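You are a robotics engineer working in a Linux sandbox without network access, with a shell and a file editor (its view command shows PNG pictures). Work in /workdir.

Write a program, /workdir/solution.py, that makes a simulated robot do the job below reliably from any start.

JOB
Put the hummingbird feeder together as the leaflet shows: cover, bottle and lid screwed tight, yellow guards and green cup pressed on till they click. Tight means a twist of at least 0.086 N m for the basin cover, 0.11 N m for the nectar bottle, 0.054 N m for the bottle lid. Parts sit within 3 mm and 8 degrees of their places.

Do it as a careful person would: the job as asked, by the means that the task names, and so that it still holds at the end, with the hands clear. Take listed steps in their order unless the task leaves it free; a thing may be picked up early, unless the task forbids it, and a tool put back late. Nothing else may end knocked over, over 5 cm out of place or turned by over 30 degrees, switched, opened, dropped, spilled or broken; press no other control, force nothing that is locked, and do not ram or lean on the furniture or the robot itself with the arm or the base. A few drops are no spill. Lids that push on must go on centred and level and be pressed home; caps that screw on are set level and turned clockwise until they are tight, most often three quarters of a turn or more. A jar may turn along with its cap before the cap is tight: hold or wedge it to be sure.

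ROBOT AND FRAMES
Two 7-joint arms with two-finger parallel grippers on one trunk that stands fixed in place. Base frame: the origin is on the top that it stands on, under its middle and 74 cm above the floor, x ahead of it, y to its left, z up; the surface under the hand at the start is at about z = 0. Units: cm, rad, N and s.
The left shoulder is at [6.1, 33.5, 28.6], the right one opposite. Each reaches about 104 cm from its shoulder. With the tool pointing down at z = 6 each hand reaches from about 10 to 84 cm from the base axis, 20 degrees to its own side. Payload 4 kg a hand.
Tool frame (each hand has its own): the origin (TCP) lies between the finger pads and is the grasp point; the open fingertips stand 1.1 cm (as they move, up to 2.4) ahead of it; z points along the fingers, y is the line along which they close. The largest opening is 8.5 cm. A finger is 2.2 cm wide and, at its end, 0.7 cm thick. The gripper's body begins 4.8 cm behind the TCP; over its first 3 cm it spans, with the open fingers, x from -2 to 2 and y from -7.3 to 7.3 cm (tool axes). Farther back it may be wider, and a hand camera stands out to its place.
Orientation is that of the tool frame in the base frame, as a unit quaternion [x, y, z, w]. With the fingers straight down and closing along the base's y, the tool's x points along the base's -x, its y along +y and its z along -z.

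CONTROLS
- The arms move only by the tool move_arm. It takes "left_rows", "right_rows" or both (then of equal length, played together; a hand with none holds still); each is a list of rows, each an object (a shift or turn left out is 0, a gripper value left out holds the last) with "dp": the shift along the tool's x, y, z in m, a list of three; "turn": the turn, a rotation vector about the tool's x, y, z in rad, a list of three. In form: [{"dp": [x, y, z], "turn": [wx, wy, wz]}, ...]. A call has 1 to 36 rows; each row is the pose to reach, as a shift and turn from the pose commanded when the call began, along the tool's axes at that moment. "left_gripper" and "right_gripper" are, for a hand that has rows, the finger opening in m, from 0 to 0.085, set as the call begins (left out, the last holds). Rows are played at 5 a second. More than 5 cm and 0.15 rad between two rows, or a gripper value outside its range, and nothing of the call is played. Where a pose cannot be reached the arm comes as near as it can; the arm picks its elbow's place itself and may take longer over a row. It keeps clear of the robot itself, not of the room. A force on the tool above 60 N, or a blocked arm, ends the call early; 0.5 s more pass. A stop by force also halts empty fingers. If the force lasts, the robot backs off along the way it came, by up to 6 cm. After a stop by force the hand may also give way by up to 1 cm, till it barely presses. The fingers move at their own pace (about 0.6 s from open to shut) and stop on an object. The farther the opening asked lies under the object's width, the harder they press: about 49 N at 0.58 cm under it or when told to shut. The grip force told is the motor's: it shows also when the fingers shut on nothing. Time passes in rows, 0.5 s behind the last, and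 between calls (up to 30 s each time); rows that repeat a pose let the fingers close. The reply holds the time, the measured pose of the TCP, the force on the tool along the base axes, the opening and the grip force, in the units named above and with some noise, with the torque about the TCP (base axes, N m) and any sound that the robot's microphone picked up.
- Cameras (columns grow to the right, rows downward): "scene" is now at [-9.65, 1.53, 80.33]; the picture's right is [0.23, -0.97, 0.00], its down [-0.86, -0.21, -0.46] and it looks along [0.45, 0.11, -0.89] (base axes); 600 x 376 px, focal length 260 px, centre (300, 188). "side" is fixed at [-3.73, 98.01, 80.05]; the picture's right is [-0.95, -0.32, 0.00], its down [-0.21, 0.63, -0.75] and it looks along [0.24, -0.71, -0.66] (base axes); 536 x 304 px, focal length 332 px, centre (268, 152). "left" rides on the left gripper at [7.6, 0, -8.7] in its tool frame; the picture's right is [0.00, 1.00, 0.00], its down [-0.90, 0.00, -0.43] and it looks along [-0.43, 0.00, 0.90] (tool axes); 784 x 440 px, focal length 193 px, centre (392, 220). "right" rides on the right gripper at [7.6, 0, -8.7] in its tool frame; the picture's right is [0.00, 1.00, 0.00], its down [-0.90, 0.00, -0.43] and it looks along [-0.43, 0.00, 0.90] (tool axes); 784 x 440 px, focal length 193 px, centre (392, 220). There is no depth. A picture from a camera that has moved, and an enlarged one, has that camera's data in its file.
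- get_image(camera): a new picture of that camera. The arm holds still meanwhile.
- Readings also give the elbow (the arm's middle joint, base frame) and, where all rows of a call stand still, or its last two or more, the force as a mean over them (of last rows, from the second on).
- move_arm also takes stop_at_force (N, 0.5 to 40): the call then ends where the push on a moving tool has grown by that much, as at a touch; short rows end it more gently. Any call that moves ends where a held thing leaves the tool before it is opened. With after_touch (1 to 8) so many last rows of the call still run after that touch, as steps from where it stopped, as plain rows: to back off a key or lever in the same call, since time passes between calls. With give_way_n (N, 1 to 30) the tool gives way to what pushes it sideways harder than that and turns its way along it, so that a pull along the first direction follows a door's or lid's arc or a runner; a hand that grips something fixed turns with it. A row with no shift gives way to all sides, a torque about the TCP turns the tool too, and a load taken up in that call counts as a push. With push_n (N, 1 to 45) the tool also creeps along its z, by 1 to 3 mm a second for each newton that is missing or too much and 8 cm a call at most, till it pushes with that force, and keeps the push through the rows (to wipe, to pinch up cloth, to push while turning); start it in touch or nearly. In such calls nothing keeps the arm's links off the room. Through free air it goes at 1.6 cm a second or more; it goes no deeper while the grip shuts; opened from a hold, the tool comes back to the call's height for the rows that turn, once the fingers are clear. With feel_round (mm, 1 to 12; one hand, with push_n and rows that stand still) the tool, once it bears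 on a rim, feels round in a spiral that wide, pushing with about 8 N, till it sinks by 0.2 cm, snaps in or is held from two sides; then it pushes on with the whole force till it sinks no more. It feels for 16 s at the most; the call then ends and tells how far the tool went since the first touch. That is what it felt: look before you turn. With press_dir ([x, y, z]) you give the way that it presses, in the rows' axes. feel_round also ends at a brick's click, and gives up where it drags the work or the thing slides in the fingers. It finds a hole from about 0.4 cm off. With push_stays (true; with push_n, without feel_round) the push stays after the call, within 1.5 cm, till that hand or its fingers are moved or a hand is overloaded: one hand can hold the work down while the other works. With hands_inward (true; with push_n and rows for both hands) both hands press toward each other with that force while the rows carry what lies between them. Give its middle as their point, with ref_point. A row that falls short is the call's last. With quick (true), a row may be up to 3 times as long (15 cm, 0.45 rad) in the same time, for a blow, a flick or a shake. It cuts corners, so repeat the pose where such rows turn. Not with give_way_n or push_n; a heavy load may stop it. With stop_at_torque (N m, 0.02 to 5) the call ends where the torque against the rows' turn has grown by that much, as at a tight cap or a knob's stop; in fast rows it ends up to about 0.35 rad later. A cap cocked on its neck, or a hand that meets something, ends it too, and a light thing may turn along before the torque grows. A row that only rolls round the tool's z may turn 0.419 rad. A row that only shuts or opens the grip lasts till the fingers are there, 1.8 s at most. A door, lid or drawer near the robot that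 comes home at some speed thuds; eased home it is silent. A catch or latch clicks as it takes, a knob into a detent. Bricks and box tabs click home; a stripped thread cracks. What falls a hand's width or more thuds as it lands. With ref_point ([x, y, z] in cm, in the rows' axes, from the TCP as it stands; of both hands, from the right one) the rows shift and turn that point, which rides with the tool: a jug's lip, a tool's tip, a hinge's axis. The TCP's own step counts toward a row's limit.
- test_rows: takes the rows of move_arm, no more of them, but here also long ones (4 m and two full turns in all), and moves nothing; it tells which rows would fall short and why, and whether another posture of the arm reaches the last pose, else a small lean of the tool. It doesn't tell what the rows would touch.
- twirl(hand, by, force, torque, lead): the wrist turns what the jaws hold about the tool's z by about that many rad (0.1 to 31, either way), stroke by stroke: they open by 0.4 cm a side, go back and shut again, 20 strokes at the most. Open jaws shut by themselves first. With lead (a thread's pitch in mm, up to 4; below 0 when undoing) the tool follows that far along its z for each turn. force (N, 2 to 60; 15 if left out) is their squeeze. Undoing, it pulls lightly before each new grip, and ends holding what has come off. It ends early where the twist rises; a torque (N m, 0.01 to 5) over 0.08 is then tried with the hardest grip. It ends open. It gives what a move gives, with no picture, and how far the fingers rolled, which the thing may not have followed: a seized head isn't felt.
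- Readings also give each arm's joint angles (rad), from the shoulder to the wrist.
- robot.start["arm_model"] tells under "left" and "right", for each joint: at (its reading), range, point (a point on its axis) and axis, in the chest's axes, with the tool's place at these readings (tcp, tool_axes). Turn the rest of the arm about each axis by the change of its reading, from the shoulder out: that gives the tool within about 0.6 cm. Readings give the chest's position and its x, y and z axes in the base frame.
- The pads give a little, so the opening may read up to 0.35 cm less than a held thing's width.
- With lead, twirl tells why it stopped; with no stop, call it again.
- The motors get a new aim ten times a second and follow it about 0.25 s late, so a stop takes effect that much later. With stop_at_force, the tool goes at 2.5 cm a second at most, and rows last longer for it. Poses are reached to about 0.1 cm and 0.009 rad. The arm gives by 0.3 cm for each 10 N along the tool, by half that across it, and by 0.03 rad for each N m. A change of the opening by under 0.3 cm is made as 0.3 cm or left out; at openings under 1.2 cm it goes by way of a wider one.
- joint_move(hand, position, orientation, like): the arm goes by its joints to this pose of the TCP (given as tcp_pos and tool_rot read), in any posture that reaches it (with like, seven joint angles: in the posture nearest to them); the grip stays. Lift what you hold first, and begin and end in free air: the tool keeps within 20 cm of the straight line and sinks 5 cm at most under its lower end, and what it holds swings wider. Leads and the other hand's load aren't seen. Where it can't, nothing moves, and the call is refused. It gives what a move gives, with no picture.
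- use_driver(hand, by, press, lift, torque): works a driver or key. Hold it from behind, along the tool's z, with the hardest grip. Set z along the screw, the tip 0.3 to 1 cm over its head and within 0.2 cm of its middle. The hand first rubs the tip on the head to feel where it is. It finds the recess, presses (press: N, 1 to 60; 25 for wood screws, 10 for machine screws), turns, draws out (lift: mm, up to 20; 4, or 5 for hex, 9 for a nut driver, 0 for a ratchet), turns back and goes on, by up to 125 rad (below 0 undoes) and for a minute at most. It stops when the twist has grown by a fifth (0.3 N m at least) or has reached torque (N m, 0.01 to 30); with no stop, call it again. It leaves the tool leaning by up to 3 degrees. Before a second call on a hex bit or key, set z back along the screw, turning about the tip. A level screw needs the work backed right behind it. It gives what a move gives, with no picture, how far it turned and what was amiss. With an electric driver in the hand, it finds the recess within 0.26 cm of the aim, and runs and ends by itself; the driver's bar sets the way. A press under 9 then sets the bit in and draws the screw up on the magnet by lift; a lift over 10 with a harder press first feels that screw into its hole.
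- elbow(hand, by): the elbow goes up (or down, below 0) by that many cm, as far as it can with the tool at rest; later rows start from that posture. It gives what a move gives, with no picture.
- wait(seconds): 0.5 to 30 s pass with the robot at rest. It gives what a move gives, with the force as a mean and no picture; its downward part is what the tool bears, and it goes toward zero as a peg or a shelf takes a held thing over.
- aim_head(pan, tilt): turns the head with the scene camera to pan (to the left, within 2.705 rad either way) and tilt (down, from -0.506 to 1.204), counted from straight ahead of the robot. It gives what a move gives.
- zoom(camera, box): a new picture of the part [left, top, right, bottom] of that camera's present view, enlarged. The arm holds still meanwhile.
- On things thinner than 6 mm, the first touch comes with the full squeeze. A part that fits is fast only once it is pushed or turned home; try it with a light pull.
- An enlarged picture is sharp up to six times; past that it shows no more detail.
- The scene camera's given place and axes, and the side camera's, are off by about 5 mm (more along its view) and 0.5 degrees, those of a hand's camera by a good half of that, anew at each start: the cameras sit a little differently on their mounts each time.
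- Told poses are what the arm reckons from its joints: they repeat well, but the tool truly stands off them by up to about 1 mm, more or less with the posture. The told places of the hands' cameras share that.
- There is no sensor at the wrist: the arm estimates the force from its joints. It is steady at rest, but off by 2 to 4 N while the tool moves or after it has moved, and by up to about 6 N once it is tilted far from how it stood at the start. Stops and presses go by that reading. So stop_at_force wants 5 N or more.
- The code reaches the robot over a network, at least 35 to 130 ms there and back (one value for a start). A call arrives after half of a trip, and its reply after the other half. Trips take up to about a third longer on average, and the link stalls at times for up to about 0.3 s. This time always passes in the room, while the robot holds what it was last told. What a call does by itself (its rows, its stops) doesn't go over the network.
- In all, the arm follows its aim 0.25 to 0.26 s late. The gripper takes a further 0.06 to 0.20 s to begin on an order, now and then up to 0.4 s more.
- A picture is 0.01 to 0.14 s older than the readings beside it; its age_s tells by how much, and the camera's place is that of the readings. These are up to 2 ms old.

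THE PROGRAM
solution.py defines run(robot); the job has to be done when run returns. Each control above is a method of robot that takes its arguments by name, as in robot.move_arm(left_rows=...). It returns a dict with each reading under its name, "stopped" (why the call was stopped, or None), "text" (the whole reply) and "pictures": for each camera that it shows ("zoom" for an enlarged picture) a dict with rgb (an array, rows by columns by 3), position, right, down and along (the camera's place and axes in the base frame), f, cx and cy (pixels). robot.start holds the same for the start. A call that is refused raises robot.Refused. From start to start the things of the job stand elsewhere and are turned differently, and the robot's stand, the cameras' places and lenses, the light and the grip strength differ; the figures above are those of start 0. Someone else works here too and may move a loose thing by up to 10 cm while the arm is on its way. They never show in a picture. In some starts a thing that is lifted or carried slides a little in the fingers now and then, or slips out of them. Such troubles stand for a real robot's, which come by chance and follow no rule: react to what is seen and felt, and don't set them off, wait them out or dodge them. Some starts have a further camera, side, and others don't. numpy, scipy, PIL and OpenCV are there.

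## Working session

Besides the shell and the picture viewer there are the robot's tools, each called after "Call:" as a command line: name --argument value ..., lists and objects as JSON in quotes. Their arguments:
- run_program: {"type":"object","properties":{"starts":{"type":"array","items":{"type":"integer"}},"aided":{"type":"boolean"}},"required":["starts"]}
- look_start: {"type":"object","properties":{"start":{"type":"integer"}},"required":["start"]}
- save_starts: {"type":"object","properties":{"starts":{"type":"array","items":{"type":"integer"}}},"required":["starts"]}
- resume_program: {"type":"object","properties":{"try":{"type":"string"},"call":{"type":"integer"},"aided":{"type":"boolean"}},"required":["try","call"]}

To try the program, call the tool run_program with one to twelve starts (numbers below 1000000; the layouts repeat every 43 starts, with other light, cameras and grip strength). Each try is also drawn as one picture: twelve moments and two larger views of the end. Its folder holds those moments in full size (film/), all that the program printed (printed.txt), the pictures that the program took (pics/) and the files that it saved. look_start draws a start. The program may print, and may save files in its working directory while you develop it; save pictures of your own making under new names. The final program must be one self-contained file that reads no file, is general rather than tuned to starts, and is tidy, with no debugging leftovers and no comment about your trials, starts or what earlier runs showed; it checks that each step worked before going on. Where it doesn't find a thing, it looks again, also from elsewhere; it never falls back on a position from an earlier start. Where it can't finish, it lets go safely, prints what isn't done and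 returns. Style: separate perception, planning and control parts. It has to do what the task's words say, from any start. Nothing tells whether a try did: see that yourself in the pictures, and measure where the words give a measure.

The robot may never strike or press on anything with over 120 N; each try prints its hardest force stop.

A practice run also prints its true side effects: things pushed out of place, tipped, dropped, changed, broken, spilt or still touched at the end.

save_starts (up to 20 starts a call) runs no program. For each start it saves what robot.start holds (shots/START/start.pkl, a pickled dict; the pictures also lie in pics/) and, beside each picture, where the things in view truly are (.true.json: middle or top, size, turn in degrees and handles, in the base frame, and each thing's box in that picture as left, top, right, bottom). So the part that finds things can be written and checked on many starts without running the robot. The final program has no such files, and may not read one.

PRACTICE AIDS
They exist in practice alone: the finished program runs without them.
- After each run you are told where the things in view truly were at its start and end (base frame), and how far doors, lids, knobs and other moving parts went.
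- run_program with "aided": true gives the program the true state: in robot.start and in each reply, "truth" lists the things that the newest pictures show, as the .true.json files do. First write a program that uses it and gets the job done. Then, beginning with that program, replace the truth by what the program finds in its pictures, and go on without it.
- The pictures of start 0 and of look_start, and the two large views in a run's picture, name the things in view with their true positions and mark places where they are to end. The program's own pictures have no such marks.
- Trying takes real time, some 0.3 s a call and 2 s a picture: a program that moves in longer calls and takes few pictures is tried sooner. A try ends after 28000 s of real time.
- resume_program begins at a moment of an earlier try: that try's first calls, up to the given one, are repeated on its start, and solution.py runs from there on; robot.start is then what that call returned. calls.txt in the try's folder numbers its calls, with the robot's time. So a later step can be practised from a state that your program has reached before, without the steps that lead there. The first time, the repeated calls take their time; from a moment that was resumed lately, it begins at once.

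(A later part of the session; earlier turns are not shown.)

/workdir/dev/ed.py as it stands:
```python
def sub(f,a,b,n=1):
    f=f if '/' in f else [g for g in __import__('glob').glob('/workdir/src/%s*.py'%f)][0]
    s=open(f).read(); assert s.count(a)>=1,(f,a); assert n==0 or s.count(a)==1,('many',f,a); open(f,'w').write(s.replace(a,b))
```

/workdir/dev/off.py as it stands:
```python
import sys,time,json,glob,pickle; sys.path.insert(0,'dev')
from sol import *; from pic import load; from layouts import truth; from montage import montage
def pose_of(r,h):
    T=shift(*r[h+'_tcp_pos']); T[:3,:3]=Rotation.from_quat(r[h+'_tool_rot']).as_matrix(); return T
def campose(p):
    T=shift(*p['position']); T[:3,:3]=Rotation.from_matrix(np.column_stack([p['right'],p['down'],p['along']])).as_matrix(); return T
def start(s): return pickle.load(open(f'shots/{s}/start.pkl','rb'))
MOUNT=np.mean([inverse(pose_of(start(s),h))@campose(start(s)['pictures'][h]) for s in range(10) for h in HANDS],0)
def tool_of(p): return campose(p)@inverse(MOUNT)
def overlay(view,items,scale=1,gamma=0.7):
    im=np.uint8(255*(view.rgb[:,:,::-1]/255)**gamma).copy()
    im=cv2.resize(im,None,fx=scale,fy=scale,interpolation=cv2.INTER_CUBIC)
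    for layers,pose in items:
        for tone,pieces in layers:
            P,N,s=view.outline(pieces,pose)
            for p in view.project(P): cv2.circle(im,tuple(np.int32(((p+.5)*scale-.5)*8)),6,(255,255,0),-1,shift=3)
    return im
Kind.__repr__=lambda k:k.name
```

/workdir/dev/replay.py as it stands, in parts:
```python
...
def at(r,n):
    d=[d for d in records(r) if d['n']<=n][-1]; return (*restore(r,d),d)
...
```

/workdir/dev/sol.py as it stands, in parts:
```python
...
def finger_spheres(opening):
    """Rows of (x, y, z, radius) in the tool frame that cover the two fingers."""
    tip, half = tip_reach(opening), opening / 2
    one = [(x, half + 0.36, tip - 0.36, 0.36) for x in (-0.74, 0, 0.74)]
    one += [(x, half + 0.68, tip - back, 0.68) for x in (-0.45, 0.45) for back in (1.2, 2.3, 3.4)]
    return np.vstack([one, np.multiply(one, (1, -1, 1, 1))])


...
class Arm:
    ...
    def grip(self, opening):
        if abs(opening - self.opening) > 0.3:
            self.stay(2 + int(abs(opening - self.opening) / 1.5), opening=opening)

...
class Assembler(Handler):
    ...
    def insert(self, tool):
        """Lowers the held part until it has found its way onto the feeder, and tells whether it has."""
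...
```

```bash
cd /workdir && cat src/60_job.py; cat dev/log.py dev/e_drop.py dev/res.sh dev/show.sh dev/replay.py
```

```text
# ======================================================================================
# Control: putting the feeder together
# ======================================================================================

ATTEMPTS = 10
# With this push the basin holds on the table against well over the twist asked for.
SCREW_PUSH = {COVER: 15, BOTTLE: 15, LID: 12}
# The elbow swings out as the tool rolls, so a stroke goes only this far forward and back.
ROLL_SPAN = {1: 3.6, -1: 1.3}
TEST_STROKE = 0.65
PRESS_FORCES = (12, 18, 24, 30, 37, 45)


class Assembler(Handler):
    """Puts the parts onto the feeder and checks each."""

    def __init__(self, link):
        super().__init__(link)
        self.rolled, self.clicks = 0.0, 0

    @property
    def underside(self):
        return (self.arm.pose @ inverse(self.grasp))[2, 3]

    def at_height(self, tool, height):
        return shift(z=height - (tool @ inverse(self.grasp))[2, 3]) @ tool

    def begin(self):
        for hand in HANDS:
            self.eyes.calibrate(hand)
        if self.overviews:
            self.scene.find_furniture(self.overviews)
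        self.search()

    def choose_loose(self, kind):
        """The part of a kind to take next: one that has gone astray, else the nearest."""
        scene = self.scene
        if not scene.loose(kind):
            self.search(kind)
        if not scene.loose(kind) and scene.mounted:
            self.track_down(Thing(kind, standing(scene.site)))
        if not scene.loose(kind):
            raise Trouble(f"the {kind.name} is nowhere to be seen")
        return min(scene.loose(kind), key=lambda thing: (not thing.astray, norm(thing.place - self.arm.pose[:3, 3])))

    def place_basin(self):
        basin = self.choose_loose(BASIN)
        move = self.take(basin, lambda: self.planner.clear_basin(basin))
        if move:
            self.set_down(move.goal)
        else:
            self.visit(basin)
        self.scene.mounted.append(basin)

    def line_up(self):
        """Brings the held part beside its seat, measures both in one picture, and returns the
        tool's pose with the part over the seat, at the table's level."""
        arm, scene = self.arm, self.scene
        thing = scene.held
        fitting = FITTINGS[thing.kind]
        for _ in range(4):
            tool = self.planner.delivery(arm.hand, thing, self.grasp, scene.seats(thing.kind), fitting, arm.opening)
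            if tool is None:
                raise Trouble(f"the {thing.kind.name} can't be held over the feeder")
            seat = (tool @ inverse(self.grasp))[:3, 3]
            self.travel(fitting.lookout(tool))
            self.sight_feeder()
            now = min(scene.seats(thing.kind), key=lambda place: norm(place - seat))
            if norm(now - seat) < 2:
                return over_seat(now, self.grasp, yaw_of(tool))
        raise Trouble("the feeder doesn't stay in place")

    def sight_feeder(self):
        """Measures the feeder and the held part beside it."""
        scene, thing, tower = self.scene, self.scene.held, self.scene.tower
        view = self.look_at_feeder(9 if tower else 7, tower + [thing])
        if not scene.track_feeder(view.without(tower + [thing], 0.01)):
            view = self.look_at_feeder(22, tower + [thing])
            if not scene.track_feeder(view.without([thing], 0.01)):
                raise Trouble("the feeder is not where it was")
        if tower and not scene.track_top(view.without([thing], 0.01)):
            raise Trouble(f"the top of the {tower[-1].kind.name} doesn't show")
        red = [t for t in scene.mounted if t.kind.colour == thing.kind.colour == "red"]
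        if not self.check_grasp(view.without(red, 0.004)):
            raise Trouble(f"the {thing.kind.name} isn't where it was between the fingers")
        if tilt_of(self.grasp @ turn(x=np.pi)) > 0.06:
            raise Trouble(f"the {thing.kind.name} has tipped in the fingers")

    def insert(self, tool):
        """Lowers the held part until it has found its way onto the feeder, and tells whether it has."""
        arm, kind = self.arm, self.scene.held.kind
        fitting = FITTINGS[kind]
        arm.glide(self.at_height(tool, fitting.rim + LOOK_GAP))
        arm.settle(self.at_height(tool, fitting.rim + 0.35), inverse(self.grasp)[2, 3])
        if kind is SEAL:
            self.slip_seal_on()
            return True
        arm.feel_to(self.at_height(arm.pose, fitting.landing), 0.2, 6)
        if self.underside > fitting.landing + 0.25:
            arm.stay(4, push_n=9, **({"feel_round": fitting.feel} if fitting.feel else {}))
            arm.ease_off()
        high = self.underside - fitting.landing
        if fitting.thread and 0.25 < high < 1.2:
            # A cap that feels no way down has found it already, and has slid in the fingers.
            self.grasp = shift(z=high) @ self.grasp
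        elif high > 0.25 and self.underside > fitting.rim - 0.7 and self.link.clicks == self.clicks:
            arm.glide(self.at_height(tool, fitting.rim + LOOK_GAP), 0.6)
            return False
        return True

    def slip_seal_on(self):
        """Rests the squeezed seal on the neck and lets it spring round."""
        arm = self.arm
        arm.glide(self.at_height(arm.pose, FITTINGS[SEAL].rim - 0.15), 0.25)
        arm.carrying = False
        arm.play(np.outer(0.07 * np.arange(1, 5), np.eye(6)[2]), opening=3.45)
        self.slide_seal_down()

    def slide_seal_down(self):
        """Wiggles the seal down the neck, but only if that is inside it and keeps it round."""
        if self.arm.opening > 3.7:
            self.arm.play([np.array([0.15 * np.sin(i * np.pi / 2), 0, 0.04 * i, 0, 0, 0]) for i in range(1, 9)])
            self.arm.feel_to(shift(z=-0.45) @ self.arm.pose, 0.2, 5)

    def level_seal(self, seal):
        """Takes a seal that hangs aslant on the neck by its sides, lays it level and slides it down."""
        tool, level = self.adopt(self.planner.levelling(seal))
        arm = self.arm
        arm.grip(SEAL_RELEASE)
        self.travel(shift(z=4) @ tool)
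        self.confirm(seal)
        arm.glide(shift(z=1.5) @ tool)
        arm.feel_to(tool)
        arm.stay(5, opening=3.4)
        self.scene.held, self.grasp = seal, inverse(seal.pose) @ tool
        arm.glide(level, 0.2)
        self.slide_seal_down()

    def press_home(self):
        """Presses the part that was last put on with the fingertips, ever harder until it clicks."""
        arm, thing = self.arm, self.scene.mounted[-1]
        opening, height = FITTINGS[thing.kind].press
        if self.link.clicks > self.clicks:
            return
        touch = pointing_down(thing.place + (height + tip_reach(opening)) * UP, yaw_of(arm.pose))
        self.travel(shift(z=3.5) @ touch)
        arm.grip(opening)
        arm.glide(shift(z=0.8) @ touch)
        if arm.feel_to(touch, 0.2, 6) < 0.5:
            for force in PRESS_FORCES:
                if self.link.clicks == self.clicks:
                    arm.stay(5, push_n=force)
            arm.ease_off()
        arm.feel_to(shift(z=3.5) @ touch, 0.5, 15)
        arm.grip(opening_for(thing.kind))
        self.scene.track_feeder(self.look_at_feeder().without(self.scene.tower))
        if self.link.clicks == self.clicks:
            raise Trouble(f"the {thing.kind.name} doesn't click")

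    def roll_room(self, way):
        return min(self.arm.kinematics.roll_room(self.arm.joints, way), ROLL_SPAN[way] - way * self.rolled)

    def stroke(self, angle):
        """Screws the held part on by an angle, with a push that keeps the feeder on the table.
        Tells whether the twist stopped it."""
        arm, thing = self.arm, self.scene.held
        stopped = arm.roll(angle, 0.2, pause=2, push_n=SCREW_PUSH[thing.kind], stop_at_torque=0.8)
        arm.ease_off()
        self.rolled += angle
        thing.pose = arm.pose @ inverse(self.grasp)
        return stopped

    def reach_back(self, angle):
        """Takes the part anew, turned back far enough for a stroke of up to that angle."""
        arm, thing = self.arm, self.scene.held
        arm.grip(opening_for(thing.kind))
        arm.glide(over_seat(thing.place, self.grasp @ shift(*inverse(self.grasp)[:2, 3]), yaw_of(arm.pose)))
        back = min(self.roll_room(-1), angle + 0.3 - self.roll_room(1))
        arm.roll(-back, 0.35)
        self.rolled -= back
        self.squeeze(thing.kind)
        self.grasp = inverse(thing.pose) @ arm.pose

    def ring_turn(self):
        return self.scene.track_ring(self.look_at_feeder(9.5).without([self.scene.held], 0.004))

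    def screw_home(self):
        """Turns the held part until the whole feeder turns along against the table's friction."""
        kind = self.scene.held.kind
        left, self.rolled, self.arm.carrying = FITTINGS[kind].thread, 0.0, False
        home = self.underside - FITTINGS[kind].landing + kind.seat
        for _ in range(20):
            if self.roll_room(1) < np.clip(left, TEST_STROKE, 2):
                self.reach_back(max(left, 0) + 3 * TEST_STROKE)
            if left > 0.1:
                angle = min(left, self.roll_room(1))
                left = 0.0 if self.stroke(angle) else left - angle
                continue
            before, stopped, after = self.ring_turn(), self.stroke(TEST_STROKE), self.ring_turn()
            if stopped or None not in (before, after) and after < -TEST_STROKE / 2:
                if self.underside > max(home, kind.seat) + 0.25:
                    raise Trouble(f"the {kind.name} has jammed in its thread")
                return
        raise Trouble(f"the {kind.name} doesn't get tight")

    def mount(self, kind):
        scene, fitting = self.scene, FITTINGS[kind]
        thing = self.choose_loose(kind)
        if kind is SEAL and norm((thing.middle - scene.site)[:2]) < 1.3:
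            self.level_seal(thing)
        else:
            self.fetch(thing)
            self.clicks = self.link.clicks
            if not (self.insert(self.line_up()) or self.insert(self.line_up())):
                raise Trouble(f"the {kind.name} doesn't find its way onto the feeder")
        if fitting.thread:
            try:
                self.screw_home()
            except Trouble as trouble:
                raise Impasse(trouble) from trouble
        self.let_go(4.5)
        thing.pose = standing(thing.place, yaw_of(thing.pose), kind.seat)
        self.inspect(thing)

    def inspect(self, thing):
        """Checks that a part sits in its place on the feeder, and takes it in."""
        scene, kind = self.scene, thing.kind
        view = self.look_at_feeder(9.5 if kind is RING else 7.5, [thing] * (kind is MOAT))
        if kind in (COVER, BOTTLE, LID):
            scene.add_to_feeder(thing)
            scene.track_feeder(view.without(scene.tower, 0.01), turned=True)
            return
        scene.track_feeder(view.without([thing] * (kind is not RING) + scene.tower))
        found = scene.fit_seated(view, thing)
        thing.pose = found.pose
        if found.score < GOOD_SCORE or not scene.seated(thing):
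            self.track_down(thing)
        if not scene.seated(thing):
            raise Trouble(f"the {kind.name} doesn't sit in its place")
        scene.add_to_feeder(thing)

    def persist(self, step, *arguments):
        """Tries a step again, with the hand emptied first, until it works."""
        for _ in range(ATTEMPTS):
            try:
                self.empty_hand()
                return step(*arguments)
            except Impasse:
                raise
            except Trouble as trouble:
                last = trouble
        raise last

    def withdraw(self):
        """Parks both arms with empty hands."""
        try:
            self.persist(self.park, *HANDS)
        except Trouble:
            if self.scene.held:
                self.lower_load()
            self.park(*HANDS)


def run(robot):
    assembler = Assembler(Link(robot))
    try:
        assembler.persist(assembler.begin)
        assembler.persist(assembler.place_basin)
        for kind in FITTINGS:
            while len(assembler.scene.fitted(kind)) < kind.count:
                assembler.persist(assembler.mount, kind)
                if FITTINGS[kind].press:
                    assembler.persist(assembler.press_home)
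    except Trouble as trouble:
        undone = [kind.name for kind in FITTINGS if len(assembler.scene.fitted(kind)) < kind.count]
        print(f"Not done: {', '.join(undone)}; {trouble}.")
    try:
        assembler.withdraw()
    except Trouble as trouble:
        print(f"The hands are not clear: {trouble}.")
# ---- dev logging (not part of the final program) ----
import time as _time, functools as _ft, traceback as _tb
np.set_printoptions(precision=2, suppress=True, linewidth=200)
_L = {'link': None, 'n': 0, 'depth': 0, 'inupd': 0}
def _say(*a):
    l = _L['link']
    print('%4d %6.1f' % (_L['n'], l.readings['t'] if l else 0), ' ' * _L['depth'], *a, flush=True)
def _truth(name, near):
    c = [t for t in _L['link'].readings.get('truth', []) if t['name'] == name]
    if not c: return ''
    t = min(c, key=lambda t: norm(np.array(t['centre'][:2]) - near[:2]))
    return 'TRUE %s y%s t%s z%s' % (t['centre'][:2], t['yaw'], t['tilt'], t['foot_top_z'])
def _th(t): return '%s %s z%.2f y%.0f t%.1f s%.2f %s' % (t.kind.name.split()[-1], t.middle[:2], t.place[2], np.degrees(yaw_of(t.pose)), np.degrees(tilt_of(t.pose)), t.score, _truth(t.kind.name, t.middle))
def _fmt(v):
    if isinstance(v, Thing): return _th(v)
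    if isinstance(v, Kind): return v.name
    if isinstance(v, Move): return 'Move(%s c%.1f lean%.0f goal %s)' % (v.hand, v.cost, np.degrees(lean_of(v.grasp)), None if v.goal is None else v.goal[:3, 3])
    if isinstance(v, np.ndarray) and v.shape == (4, 4): return 'P(%s y%.0f)' % (v[:3, 3], np.degrees(yaw_of(v)))
    if isinstance(v, (list, tuple)) and v and isinstance(v[0], Thing): return '\n        '.join([''] + [_th(t) for t in v])
    if isinstance(v, (View, Arm)) or callable(v): return ''
    if isinstance(v, np.ndarray) and v.ndim == 2: return str(v[:4].round(1).tolist())
    if isinstance(v, float): return '%.2f' % v
    return str(v)
def _wrap(owner, name, pre=True, post=True, extra=None):
    f = getattr(owner, name) if owner else globals()[name]
    @_ft.wraps(f)
    def g(*a, **k):
        args = a[1:] if owner else a
        if pre: _say('>', name, *[_fmt(v) for v in args]); _L['depth'] += 1
        t0 = _time.process_time()
        if name == 'update': _L['inupd'] = 1
        if name.startswith('track'): _L['best'] = 0
        try: r = f(*a, **k)
        except Trouble as e:
            if not getattr(e, 'said', 0): _say('!! TROUBLE', name, e); e.said = 1; _L.setdefault('troubles', []).append('%d %s' % (_L['n'], e))
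            raise
        finally:
            if pre: _L['depth'] -= 1
            if name == 'update': _L['inupd'] = 0
        if name == 'fit_resting': _L['best'] = max(_L.get('best', 0), r.score)
        if post and not (name == 'seek' and (not r or _L['inupd'])): _say('<', name, _fmt(r), extra(a, r) if extra else '', '(%.1fs cpu)' % (_time.process_time() - t0) if _time.process_time() - t0 > 1 else '')
        return r
    setattr(owner, name, g) if owner else globals().__setitem__(name, g)
_call = Link.call
def _lcall(self, control, **k):
    _L['link'] = self; _L['n'] += 1
    try: r = _call(self, control, **k)
    except Trouble as e: _say('REFUSED', e); raise
    for h in HANDS:
        if h + '_rows' in k or (control == 'joint_move' and k['hand'] == h):
            o = {a.replace(h + '_', ''): round(b, 4) for a, b in k.items() if a not in (h + '_rows', 'position', 'orientation', 'like', 'hand')}
            skip = ('t:', 'left_', 'right_', 'chest', 'head', 'left joints allow', 'right joints allow')
            s = ' | '.join(l for l in r['text'].split('\n') if l and not l.startswith(skip))
            _say('  .', h[0], 'J' if control == 'joint_move' else '%dr' % len(k[h + '_rows']), o or '', r[h + '_tcp_pos'], 'F', r[h + '_ft_force'], 'Tz', r[h + '_torque'][2], 'w', r[h + '_grip_width'], 'g', r[h + '_grasp_force'], 'q3,7', r[h + '_joint angles'][2], r[h + '_joint angles'][6], s[:170])
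    return r
Link.call = _lcall
for _n in ('mount', 'fetch', 'set_down', 'empty_hand', 'search', 'visit', 'close_on', 'insert', 'press_home', 'screw_home', 'sight_feeder', 'confirm', 'make_room', 'shove', 'level_seal'): _wrap(Assembler, _n, post=False)
_wrap(Assembler, 'track_down', extra=lambda a, r: _th(a[1])); _wrap(Scene, 'likely_spots', pre=False, extra=lambda a, r: ''); _wrap(Scene, 'examine', pre=False); _wrap(Scene, 'fit_seated', pre=False); _wrap(None, 'lies_as_thought', pre=False)
_wrap(Assembler, 'inspect', extra=lambda a, r: _th(a[1]))
_wrap(Assembler, 'line_up')
_wrap(Scene, 'seek', pre=False)
_wrap(Scene, 'update', pre=False, extra=lambda a, r: 'missing %s' % [k.name for k in a[0].missing()])
_wrap(Scene, 'track_feeder', pre=False, extra=lambda a, r: _th((a[0].fitted(COVER) or a[0].mounted)[0]) + ' best %.2f' % _L['best'])
_wrap(Scene, 'track_top', pre=False, extra=lambda a, r: _th(a[0].mounted[-1]) + ' best %.2f' % _L['best'])
_wrap(None, 'fit_resting', pre=False, post=False)
_wrap(Scene, 'track_ring', pre=False, extra=lambda a, r: _th(a[0].fitted(RING)[0]) + ' best %.2f' % _L['best'])
_wrap(Planner, 'next_move', pre=False); _wrap(Planner, 'clear_basin', pre=False)
_wrap(None, 'fit_held', pre=False, extra=lambda a, r: 'in tool %s was %s rot %s' % ((inverse(a[2]) @ r.pose)[:3, 3], inverse(a[3])[:3, 3], np.degrees(rotation_vector(inverse(a[2]) @ r.pose @ a[3]))))
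_wrap(None, 'fit_pads', pre=False); _wrap(None, 'find_leaflet', pre=False); _wrap(None, 'find_table', pre=False); _wrap(Scene, 'survey', pre=False, extra=lambda a, r: ' '.join('%s%s%.1f' % (t.kind.name.split()[-1][:4], t.middle[:2].round(), t.score) for t in a[0].things if t not in a[0].mounted) + ' missing %s' % [k.name for k in a[0].missing()])
import pickle as _pk
_L['zooms'] = 0; _L['views'] = 0
_zoom = Eyes.zoom
def _lzoom(self, *a): _L['zooms'] += 1; return _zoom(self, *a)
Eyes.zoom = _lzoom
_view_of = Eyes.view_of
def _lview(self, camera, picture):
    v = _view_of(self, camera, picture); sc = self.scene; A = _L['asm']
    if not _L['link']: return v
    d = dict(n=_L['n'], camera=camera, last_zoom=_L['zooms'], shape=v.clear.shape, place=v.place, axes=v.axes, focal=v.focal, centre=v.centre,
             clear=cv2.imencode('.png', v.clear)[1], rgb=cv2.imencode('.png', np.uint8(np.clip(picture['rgb'], 0, 255)))[1], things=[(t.kind.name, t.pose.copy(), t.score) for t in sc.things], mounted=[sc.things.index(t) for t in sc.mounted if t in sc.things],
             held=sc.things.index(sc.held) if sc.held else None, leaflet=sc.leaflet, table=sc.table, shoulders=sc.shoulders, grasp=A.grasp, mounts=self.mounts, hand=A.arm.hand,
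             arms={h: (a.pose, a.joints, a.opening) for h, a in self.arms.items()}, truth=_L['link'].readings.get('truth'))
    with open('views.pkl', 'ab') as f: _pk.dump(d, f)
    return v
Eyes.view_of = _lview
_init = Assembler.__init__
def _linit(self, link):
    _L['asm'] = self; _init(self, link)
    s = dict(link.readings); s['pictures'] = {c: {**p, 'rgb': p['rgb'].shape} for c, p in s['pictures'].items()}
    _pk.dump(s, open('start_small.pkl', 'wb'))
Assembler.__init__ = _linit
_run = run
def run(robot):
    try: _run(robot)
    except Exception: print(_tb.format_exc()[-1500:])
    print(' ' * 2200); print('END calls', _L['n'], 't', _L['link'].readings['t'], 'mounted', len(_L['asm'].scene.mounted))

_D = {'count': {}, 'events': [], 'rng': None}
_follow = Handler.follow
def _dfollow(self, arm, posture, pose=None):
    t, rng = self.scene.held, _D['rng']
    if t and arm.carrying and pose is not None and _D['count'].get(t, 0) < 1 and rng.random() < (0.3 if t.kind in (BASIN, RING, COVER) else 0.55):
        route = self.planner.route(arm.hand, posture, arm.opening, self.load)
        if route:
            _D['count'][t] = _D['count'].get(t, 0) + 1
            for via in route[:-1]: arm.swing(via)
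            a = arm.joints; L = max(norm(pose[:3, 3] - arm.pose[:3, 3]), 1)
            left = rng.uniform(0, L) if rng.random() < 0.6 else rng.uniform(0, min(L, 9))
            f1, f0 = 1 - left / L, max(1 - (left + 3) / L, 0)
            if f0 > 0.02: arm.swing(a + f0 * (posture - a))
            end = arm.kinematics.forward(a + f1 * (posture - a))[0][0]; end[:3, :3] = arm.pose[:3, :3]
            arm.carrying = False
            arm.play(np.outer([0.5, 1], arm.step_to(end)), opening=arm.opening + 0.8)
            _D['events'].append([_L['n'], t.kind.name.split()[-1]]); _say('DROP', t.kind.name)
            raise Slip('forced')
    return _follow(self, arm, posture, pose)
Handler.follow = _dfollow
_td = Assembler.track_down
def _dtd(self, thing):
    e = _D['events'][-1] if _D['events'] else []
    try: _td(self, thing); ok = True
    except Trouble: ok = False; raise
    finally:
        if len(e) == 2:
            r = norm((thing.middle - self.scene.site)[:2]) if self.scene.mounted else 99
            e.append('r%.0fz%.1ft%.0f' % (r, thing.middle[2], np.degrees(tilt_of(thing.pose))) if ok else 'LOST')
Assembler.track_down = _dtd
def _run(robot):
    A = Assembler(Link(robot)); _D['rng'] = np.random.default_rng(int(1e3 * robot.start['left_tcp_pos'][0] + 1e5 * robot.start['right_tcp_pos'][1]) % 99991 + _SEED)
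    out = []
    def note(fail=''):
        if _D['events']: e = _D['events'][0]; out.append('%d %s %s +%d %s' % (e[0], e[1], ','.join(x[2] for x in _D['events'] if len(x) > 2), _L['n'] - e[0], fail))
        elif fail: out.append('%d %s' % (_L['n'], fail))
        _D['events'] = []
    try:
        A.persist(A.begin); A.persist(A.place_basin); note()
        for kind in FITTINGS:
            try:
                while len(A.scene.fitted(kind)) < kind.count:
                    A.persist(A.mount, kind)
                    if FITTINGS[kind].press: A.persist(A.press_home)
                    note()
            except Trouble as e:
                note('FAIL %s' % e)
                if kind not in (FLOWER, GUARD, SEAL): break
        A.withdraw()
    finally:
        _L['troubles'] = [t for t in _L.get('troubles', []) if 'forced' not in t]
        print('RESULTS', '; '.join(out))
_SEED = 0
#!/bin/bash
for d in /workdir/runs/$(printf %03d $1)_start*; do echo "$(basename $d): $(grep -h '^RESULTS' $d/printed.txt | cut -c9-)"; grep -h -A12 "^Traceback" $d/printed.txt | tail -6; grep -h "!! TROUBLE" $d/printed.txt | grep -v forced | awk '{n=$1; $1=$2=$3=$4=$5=""; s=substr($0,6,44); if (s!=l) printf "%s %s|", n, s; l=s} END{print ""}' | cut -c1-${2:-600}; done
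#!/bin/bash
# show.sh run[_start] from to [width] : log lines of calls from..to
r=${1%_*}; s='*'; [[ $1 == *_* ]] && s=${1#*_}
f=$(ls -d /workdir/runs/$(printf %03d $r)_start$s | head -1)/printed.txt
awk -v a=$2 -v b=$3 '{ if ($1 ~ /^[0-9]+$/) n=$1; if (n>=a && n<=b && NF) print }' $f | sed -E 's/  +/ /g; s/stopped in row/stop r/; s/the commanded pose is now the measured one//; s/\(left hand\)|\(right hand\)//; s/^ ?([0-9]+) [0-9.]+ /\1 /; s/'"'"'//g; s/stop_at_force/saf/; s/stop_at_torque/sat/; s/, /,/g; s/ q3,7 [-0-9.]+ [-0-9.]+//' | cut -c1-${4:-200}
import sys; sys.path.insert(0,'dev')
from off import *
NAMES={k.name:k for k in KINDS}
def rundir(r):
    r,_,s=str(r).partition("_"); return glob.glob("runs/%03d_start%s"%(int(r),s or "*"))[0]
@__import__('functools').lru_cache(None)
def records(r):
    out=[]
    with open(glob.glob(rundir(r)+'/**/views.pkl',recursive=True)[0],'rb') as f:
        while True:
            try: out.append(pickle.load(f))
            except EOFError: return out
def restore(r,d):
    """view, scene of a record"""
    if 'rgb' in d: return restore2(d)
    Z=sorted(glob.glob(rundir(r)+'/pics/*_zoom.png'),key=lambda f:int(f.split('/')[-1].split('_')[0])); k=d['last_zoom']+len(Z)-records(r)[-1]['last_zoom']
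    p=load(Z[k-1])
    if p['rgb'].shape[:2]!=d['shape']:
        t=[load(f)['rgb'] for f in Z[k-4:k]]; p['rgb']=np.vstack([np.hstack(t[:2]),np.hstack(t[2:])])
    v=View(p); v.place,v.axes,v.focal,v.centre=d['place'],d['axes'],d['focal'],d['centre']; v.clear=cv2.imdecode(d['clear'],0)
    sc=Scene(d['shoulders']); sc.things=[Thing(NAMES[n],P,s) for n,P,s in d['things']]; sc.mounted=[sc.things[i] for i in d['mounted']]
    sc.held=None if d['held'] is None else sc.things[d['held']]; sc.leaflet,sc.table=d['leaflet'],np.load('shots/%d/table.npy'%(int(rundir(r).split('start')[1])%43))
    return v,sc
def restore2(d):
    v=View(dict(rgb=cv2.imdecode(d['rgb'],1),position=d['place'],right=d['axes'][:,0],down=d['axes'][:,1],along=d['axes'][:,2],f=d['focal'],cx=d['centre'][0]+.5,cy=d['centre'][1]+.5)); v.clear=cv2.imdecode(d['clear'],0)
    sc=Scene(d['shoulders']); sc.things=[Thing(NAMES[n],P,s) for n,P,s in d['things']]; sc.mounted=[sc.things[i] for i in d['mounted']]
    sc.held=None if d['held'] is None else sc.things[d['held']]; sc.leaflet,sc.table=d['leaflet'],d['table']
    return v,sc
def at(r,n):
    d=[d for d in records(r) if d['n']<=n][-1]; return (*restore(r,d),d)
def draw(v,things,scale=1):
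    im=overlay(v,[(t.kind.layers,t.pose) for t in things],scale)
    m=cv2.resize(v.clear,None,fx=scale,fy=scale,interpolation=cv2.INTER_NEAREST)==0
    im[m]=(im[m]*0.75+np.array([0,50,0])*0.8).astype(np.uint8); return im
if __name__=='__main__':
    r=sys.argv[1]; ims=[]; ns=[int(a) for a in sys.argv[4:]]
    for n in ns:
        v,sc,d=at(r,n); im=draw(v,sc.things); ims.append(cv2.resize(im,(784,int(784*im.shape[0]/im.shape[1])),interpolation=cv2.INTER_AREA))
    montage(ims,int(sys.argv[2]),'view/m.png',float(sys.argv[3]),labels=ns)
def planner_at(r,n):
    from types import SimpleNamespace as NS
    v,sc,d=at(r,n); st=pickle.load(open(glob.glob(rundir(r)+'/**/start_small.pkl',recursive=True)[0],'rb'))
    arms={h:NS(kinematics=Kinematics(st['arm_model'][h],shift(*st['chest position'])),joints=d['arms'][h][1],bumps=[]) for h in HANDS}
    return Planner(sc,arms),sc,d
```

```bash
cd /workdir && cp -r src dev/bak/src_065 && dev/show.sh 65_23 205 236 210
```

```text
205 . l 3r [61.18,3.3,12.66] F [-1.8,-0.3,-1.2] Tz -0.14 w 2.28 g 0.0 
205 > track_down guard [61.14 3.27] z6.88 y-3 t0.1 s1.80 TRUE [61.7,-1.8] y-25.0 t180 z[0.0,1.4]
206 . l J [42.62,32.89,76.07] F [-0.7,-0.8,0.7] Tz 0.03 w 2.28 g 0.0 
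207 . r J [50.59,11.54,21.93] F [-1.5,-0.9,0.6] Tz 0.13 w 1.29 g 0.1 
209 . r J [63.0,-10.02,22.04] F [-0.8,-1.7,0.0] Tz -0.03 w 1.29 g 0.1 
210 < likely_spots [[61.8,-2.0,1.5]] 
211 . r J [53.95,1.62,10.25] F [-1.9,-1.6,-0.3] Tz -0.09 w 1.29 g 0.0 
213 . r J [61.04,-10.72,10.26] F [-0.7,-0.8,1.0] Tz -0.08 w 1.29 g 0.1 
214 < examine guard [61.67 -1.83] z1.40 y60 t180.0 s0.77 TRUE [61.7,-1.8] y-25.0 t180 z[0.0,1.4] 
214 < track_down None guard [61.67 -1.83] z1.40 y60 t180.0 s1.80 TRUE [61.7,-1.8] y-25.0 t180 z[0.0,1.4] (2.0s cpu)
214 > mount bee guard
214 > fetch guard [61.67 -1.83] z1.40 y60 t180.0 s1.80 TRUE [61.7,-1.8] y-25.0 t180 z[0.0,1.4]
214 < next_move Move(left c8.5 lean150 goal [ 55.3 -12. 0.75]) (3.1s cpu)
215 . r J [32.77,-7.82,76.1] F [-2.3,0.4,-1.1] Tz -0.21 w 1.29 g 0.1 
216 . l J [59.87,-3.59,9.65] F [-1.2,0.7,1.9] Tz 0.07 w 2.28 g 0.0 
216 > confirm guard [61.67 -1.83] z1.40 y60 t180.0 s1.80 TRUE [61.7,-1.8] y-25.0 t180 z[0.0,1.4]
217 < lies_as_thought True 
217 < next_move Move(left c8.1 lean150 goal [ 55.3 -12. 0.75]) (3.0s cpu)
217 > close_on guard [61.67 -1.83] z1.40 y60 t180.0 s1.80 TRUE [61.7,-1.8] y-25.0 t180 z[0.0,1.4] P([-0.55 -0.15 -1.26] y-165)
218 . l 1r [60.0,-3.6,9.69] F [-0.1,-1.7,0.1] Tz 0.14 w 2.28 g 0.1 
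219 . l 12r {saf: 12} [60.95,-2.34,4.24] F [-4.1,-1.5,1.3] Tz 0.18 w 2.31 g 1.4 
220 . l 5r {saf: 10} [61.26,-2.33,2.7] F [-1.9,0.9,0.3] Tz 0.19 w 2.31 g 0.8 
221 . l 6r {gripper: 0.0108} [61.25,-2.35,2.71] F [-2.3,-1.1,-0.4] Tz -0.03 w 1.5 g 22.0 
222 . l 6r [59.98,-3.65,9.67] F [-0.3,0.0,-0.5] Tz -0.17 w 1.5 g 21.7 
222 > set_down P([ 55.3 -12. 0.75] y-90)
223 REFUSED joint_move was refused: it found no way there; nothing moved
224 . l J [58.42,-4.57,10.67] F [1.0,5.5,26.3] Tz -0.68 w 1.63 g 23.7 
225 . l J [53.19,-10.33,7.24] F [0.9,3.4,0.7] Tz 0.14 w 1.29 g 0.0 stopped : the held thing left the tool; 
225 !! TROUBLE set_down what the left hand held slipped out of it
225 > empty_hand
226 . l 2r {gripper: 0.0233} [53.2,-10.16,7.26] F [-2.2,3.8,-0.1] Tz 0.14 w 2.31 g 0.2 
227 . l 3r [51.51,-10.48,10.22] F [1.9,0.0,-0.3] Tz 0.1 w 2.31 g 0.0 
227 > track_down guard [ 55.13 -10.31] z6.47 y-130 t95.4 s1.80 TRUE [49.1,4.9] y5.0 t90 z[-0.3,1.8]
228 . l J [42.73,32.92,76.1] F [0.0,-0.3,0.6] Tz 0.01 w 2.31 g 0.0 
229 . r J [50.11,2.04,21.92] F [-0.8,-0.7,-0.7] Tz -0.01 w 1.29 g 0.1 
231 . r J [50.13,-22.73,22.02] F [-1.3,-0.2,-0.6] Tz -0.02 w 1.29 g 0.1 
232 < likely_spots [[49.4,4.6,1.5],[37.0,-9.6,1.5],[41.4,-10.2,3.9],[38.6,-12.0,0.7]] 
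233 . r J [40.74,3.87,10.24] F [-0.9,-1.0,0.1] Tz 0.0 w 1.29 g 0.0 
235 . r J [53.1,-3.28,10.4] F [-0.3,0.0,0.2] Tz -0.17 w 1.29 g 0.1 
236 < examine guard [49.22 5.07] z1.26 y-176 t90.0 s0.77 TRUE [49.4,4.9] y4.0 t90 z[-0.2,1.6] 
236 < track_down None guard [49.22 5.07] z1.26 y-176 t90.0 s1.80 TRUE [49.4,4.9] y4.0 t90 z[-0.2,1.6] (1.9s cpu)
236 > mount bee guard
236 > fetch guard [49.22 5.07] z1.26 y-176 t90.0 s1.80 TRUE [49.4,4.9] y4.0 t90 z[-0.2,1.6]
236 < next_move None 
236 > make_room guard [49.22 5.07] z1.26 y-176 t90.0 s1.80 TRUE [49.4,4.9] y4.0 t90 z[-0.2,1.6]
236 > shove (right,array([[ 0.96,0.29,0. ,45.26],
 [ 0.29,-0.96,-0. ,2.1 ],
 [ 0. ,0. ,-1. ,4.1 ],
 [ 0. ,0. ,0. ,1. ]]),array([7.57,2.28,0. ])) 4.00
```

```bash
cd /workdir && ls runs/065_start23 | head -20; sed -n 220,227p runs/065_start23/calls.txt | cut -c1-600; cat > /tmp/a.py <<'E'
from replay import *
for n in (217,230,232):
    v,sc,d=at('65_23',n)
    print(n,d['n'],'site',sc.site,[ (t['name'],t['centre'],t['yaw'],t['tilt']) for t in d['truth'] if t['name'] in ('feeder basin','basin cover','perch ring','nectar bottle','ant moat')])
    print(d['arms']['left'][0].round(2), d['arms']['left'][1])
E
PYTHONPATH=dev python /tmp/a.py; grep -n "^ 22[2-5] " runs/065_start23/printed.txt | cut -c1-260
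```

```text
calls.txt
film
film.png
pics
printed.txt
solution.py
start_small.pkl
views.pkl
220 401.2 s move_arm
221 403.4 s move_arm
222 405.3 s move_arm
223 412.0 s joint_move
224 417.2 s joint_move
225 418.4 s move_arm
226 419.6 s move_arm
227 427.8 s joint_move
364: 222  405.3       . l 6r  [59.98, -3.65, 9.67] F [-0.3, 0.0, -0.5] Tz -0.17 w 1.5 g 21.7 q3,7 -0.035 1.276 
365: 222  405.3    > set_down P([ 55.3  -12.     0.75] y-90)
366: 223  405.3     REFUSED joint_move was refused: it found no way there; nothing moved
367: 224  412.0       . l J  [58.42, -4.57, 10.67] F [1.0, 5.5, 26.3] Tz -0.68 w 1.63 g 23.7 q3,7 -0.056 -0.534 
368: 225  417.2       . l J  [53.19, -10.33, 7.24] F [0.9, 3.4, 0.7] Tz 0.14 w 1.29 g 0.0 q3,7 -0.038 -2.339 stopped (left hand): the held thing left the tool; the commanded pose is now the measured one
369: 225  417.2     !! TROUBLE set_down what the left hand held slipped out of it
370: 225  417.2  > empty_handTraceback (most recent call last):
  File "/tmp/a.py", line 1, in <module>
    from replay import *
  File "/workdir/dev/replay.py", line 2, in <module>
    from off import *
  File "/workdir/dev/off.py", line 2, in <module>
    from sol import *; from pic import load; from layouts import truth; from montage import montage
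    ^^^^^^^^^^^^^^^^^
  File "/workdir/dev/sol.py", line 10, in <module>
    import cv2
ModuleNotFoundError: No module named 'cv2'
```

```bash
cd /workdir && sed -i '1i import sys; sys.path.insert(0,"dev")' /tmp/a.py && python3 /tmp/a.py
```

```text
217 217 site [55.5086259   5.18246433  0.        ] [('feeder basin', [55.5, 5.3, 1.7], -110.0, 0), ('perch ring', [55.5, 5.2, 2.1], 128.0, 0), ('basin cover', [55.5, 5.3, 4.0], 69.0, 0), ('nectar bottle', [38.5, 21.5, 2.6], -23.0, 90), ('ant moat', [33.3, -20.5, 2.4], 2.0, 81)]
[[-0.62 -0.71  0.35 59.87]
 [-0.61  0.71  0.35 -3.59]
 [-0.5   0.   -0.87  9.65]
 [ 0.    0.    0.    1.  ]] [ 0.82   1.025 -0.031  1.007  0.592  1.208  1.279]
230 230 site [55.5086259   5.18246433  0.        ] [('feeder basin', [53.5, -17.1, 1.7], 29.0, 0), ('perch ring', [53.5, -17.0, 2.1], -92.0, 0), ('basin cover', [53.5, -17.1, 4.0], -146.0, 0), ('nectar bottle', [38.5, 21.5, 2.6], -23.0, 90), ('ant moat', [33.3, -20.5, 2.4], 2.0, 81)]
[[ 0.74  0.    0.67 42.73]
 [ 0.   -1.    0.   32.9 ]
 [ 0.67  0.   -0.74 76.1 ]
 [ 0.    0.    0.    1.  ]] [-0.073  0.054 -0.096  0.396  0.021  1.95  -0.005]
232 232 site [55.5086259   5.18246433  0.        ] [('feeder basin', [53.5, -17.1, 1.7], 29.0, 0), ('perch ring', [53.5, -17.0, 2.1], -92.0, 0), ('basin cover', [53.5, -17.1, 4.0], -146.0, 0), ('nectar bottle', [38.5, 21.5, 2.6], -23.0, 90), ('ant moat', [33.3, -20.5, 2.4], 2.0, 81)]
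[[ 0.74  0.    0.67 42.73]
 [ 0.   -1.    0.   32.88]
 [ 0.67  0.   -0.74 76.1 ]
 [ 0.    0.    0.    1.  ]] [-0.073  0.054 -0.096  0.396  0.021  1.95  -0.005]
```

```bash
cd /workdir && cat dev/ed.py; python3 - <<'E'
import sys; sys.path.insert(0,'dev')
from ed import sub
sub('45', '''        front = finger_spheres(opening)
        if load is not None:''', '''        front = finger_spheres(opening)
        if target is not None and opening > target.kind.grip[2]:
            front = np.vstack([front, finger_spheres(target.kind.grip[2])])
        if load is not None:''')
E
ls runs | tail -30; du -sh runs; for r in 061 062 063 064 065; do for d in runs/${r}_start*; do echo -n "$d $(grep -c '< track_feeder' $d/printed.txt) "; done; done
```

```text
def sub(f,a,b,n=1):
    f=f if '/' in f else [g for g in __import__('glob').glob('/workdir/src/%s*.py'%f)][0]
    s=open(f).read(); assert s.count(a)>=1,(f,a); assert n==0 or s.count(a)==1,('many',f,a); open(f,'w').write(s.replace(a,b))
055_start1
055_start34
056_start1
056_start22
056_start34
056_start5
057_start5
058_start5
059_start5
060_start5
061_start10
061_start12
061_start14
061_start17
061_start2
061_start4
062_start10
062_start11
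062_start12
062_start14
062_start2
062_start25
062_start6
062_start7
063_start5
064_start5
065_start13
065_start19
065_start23
065_start9
11G	runs
runs/061_start10 32 runs/061_start12 18 runs/061_start14 26 runs/061_start17 32 runs/061_start2 30 runs/061_start4 33 runs/062_start10 31 runs/062_start11 34 runs/062_start12 29 runs/062_start14 10 runs/062_start2 27 runs/062_start25 34 runs/062_start6 33 runs/062_start7 33 runs/063_start5 5 runs/064_start5 6 runs/065_start13 35 runs/065_start19 47 runs/065_start23 34 runs/065_start9 35 
```

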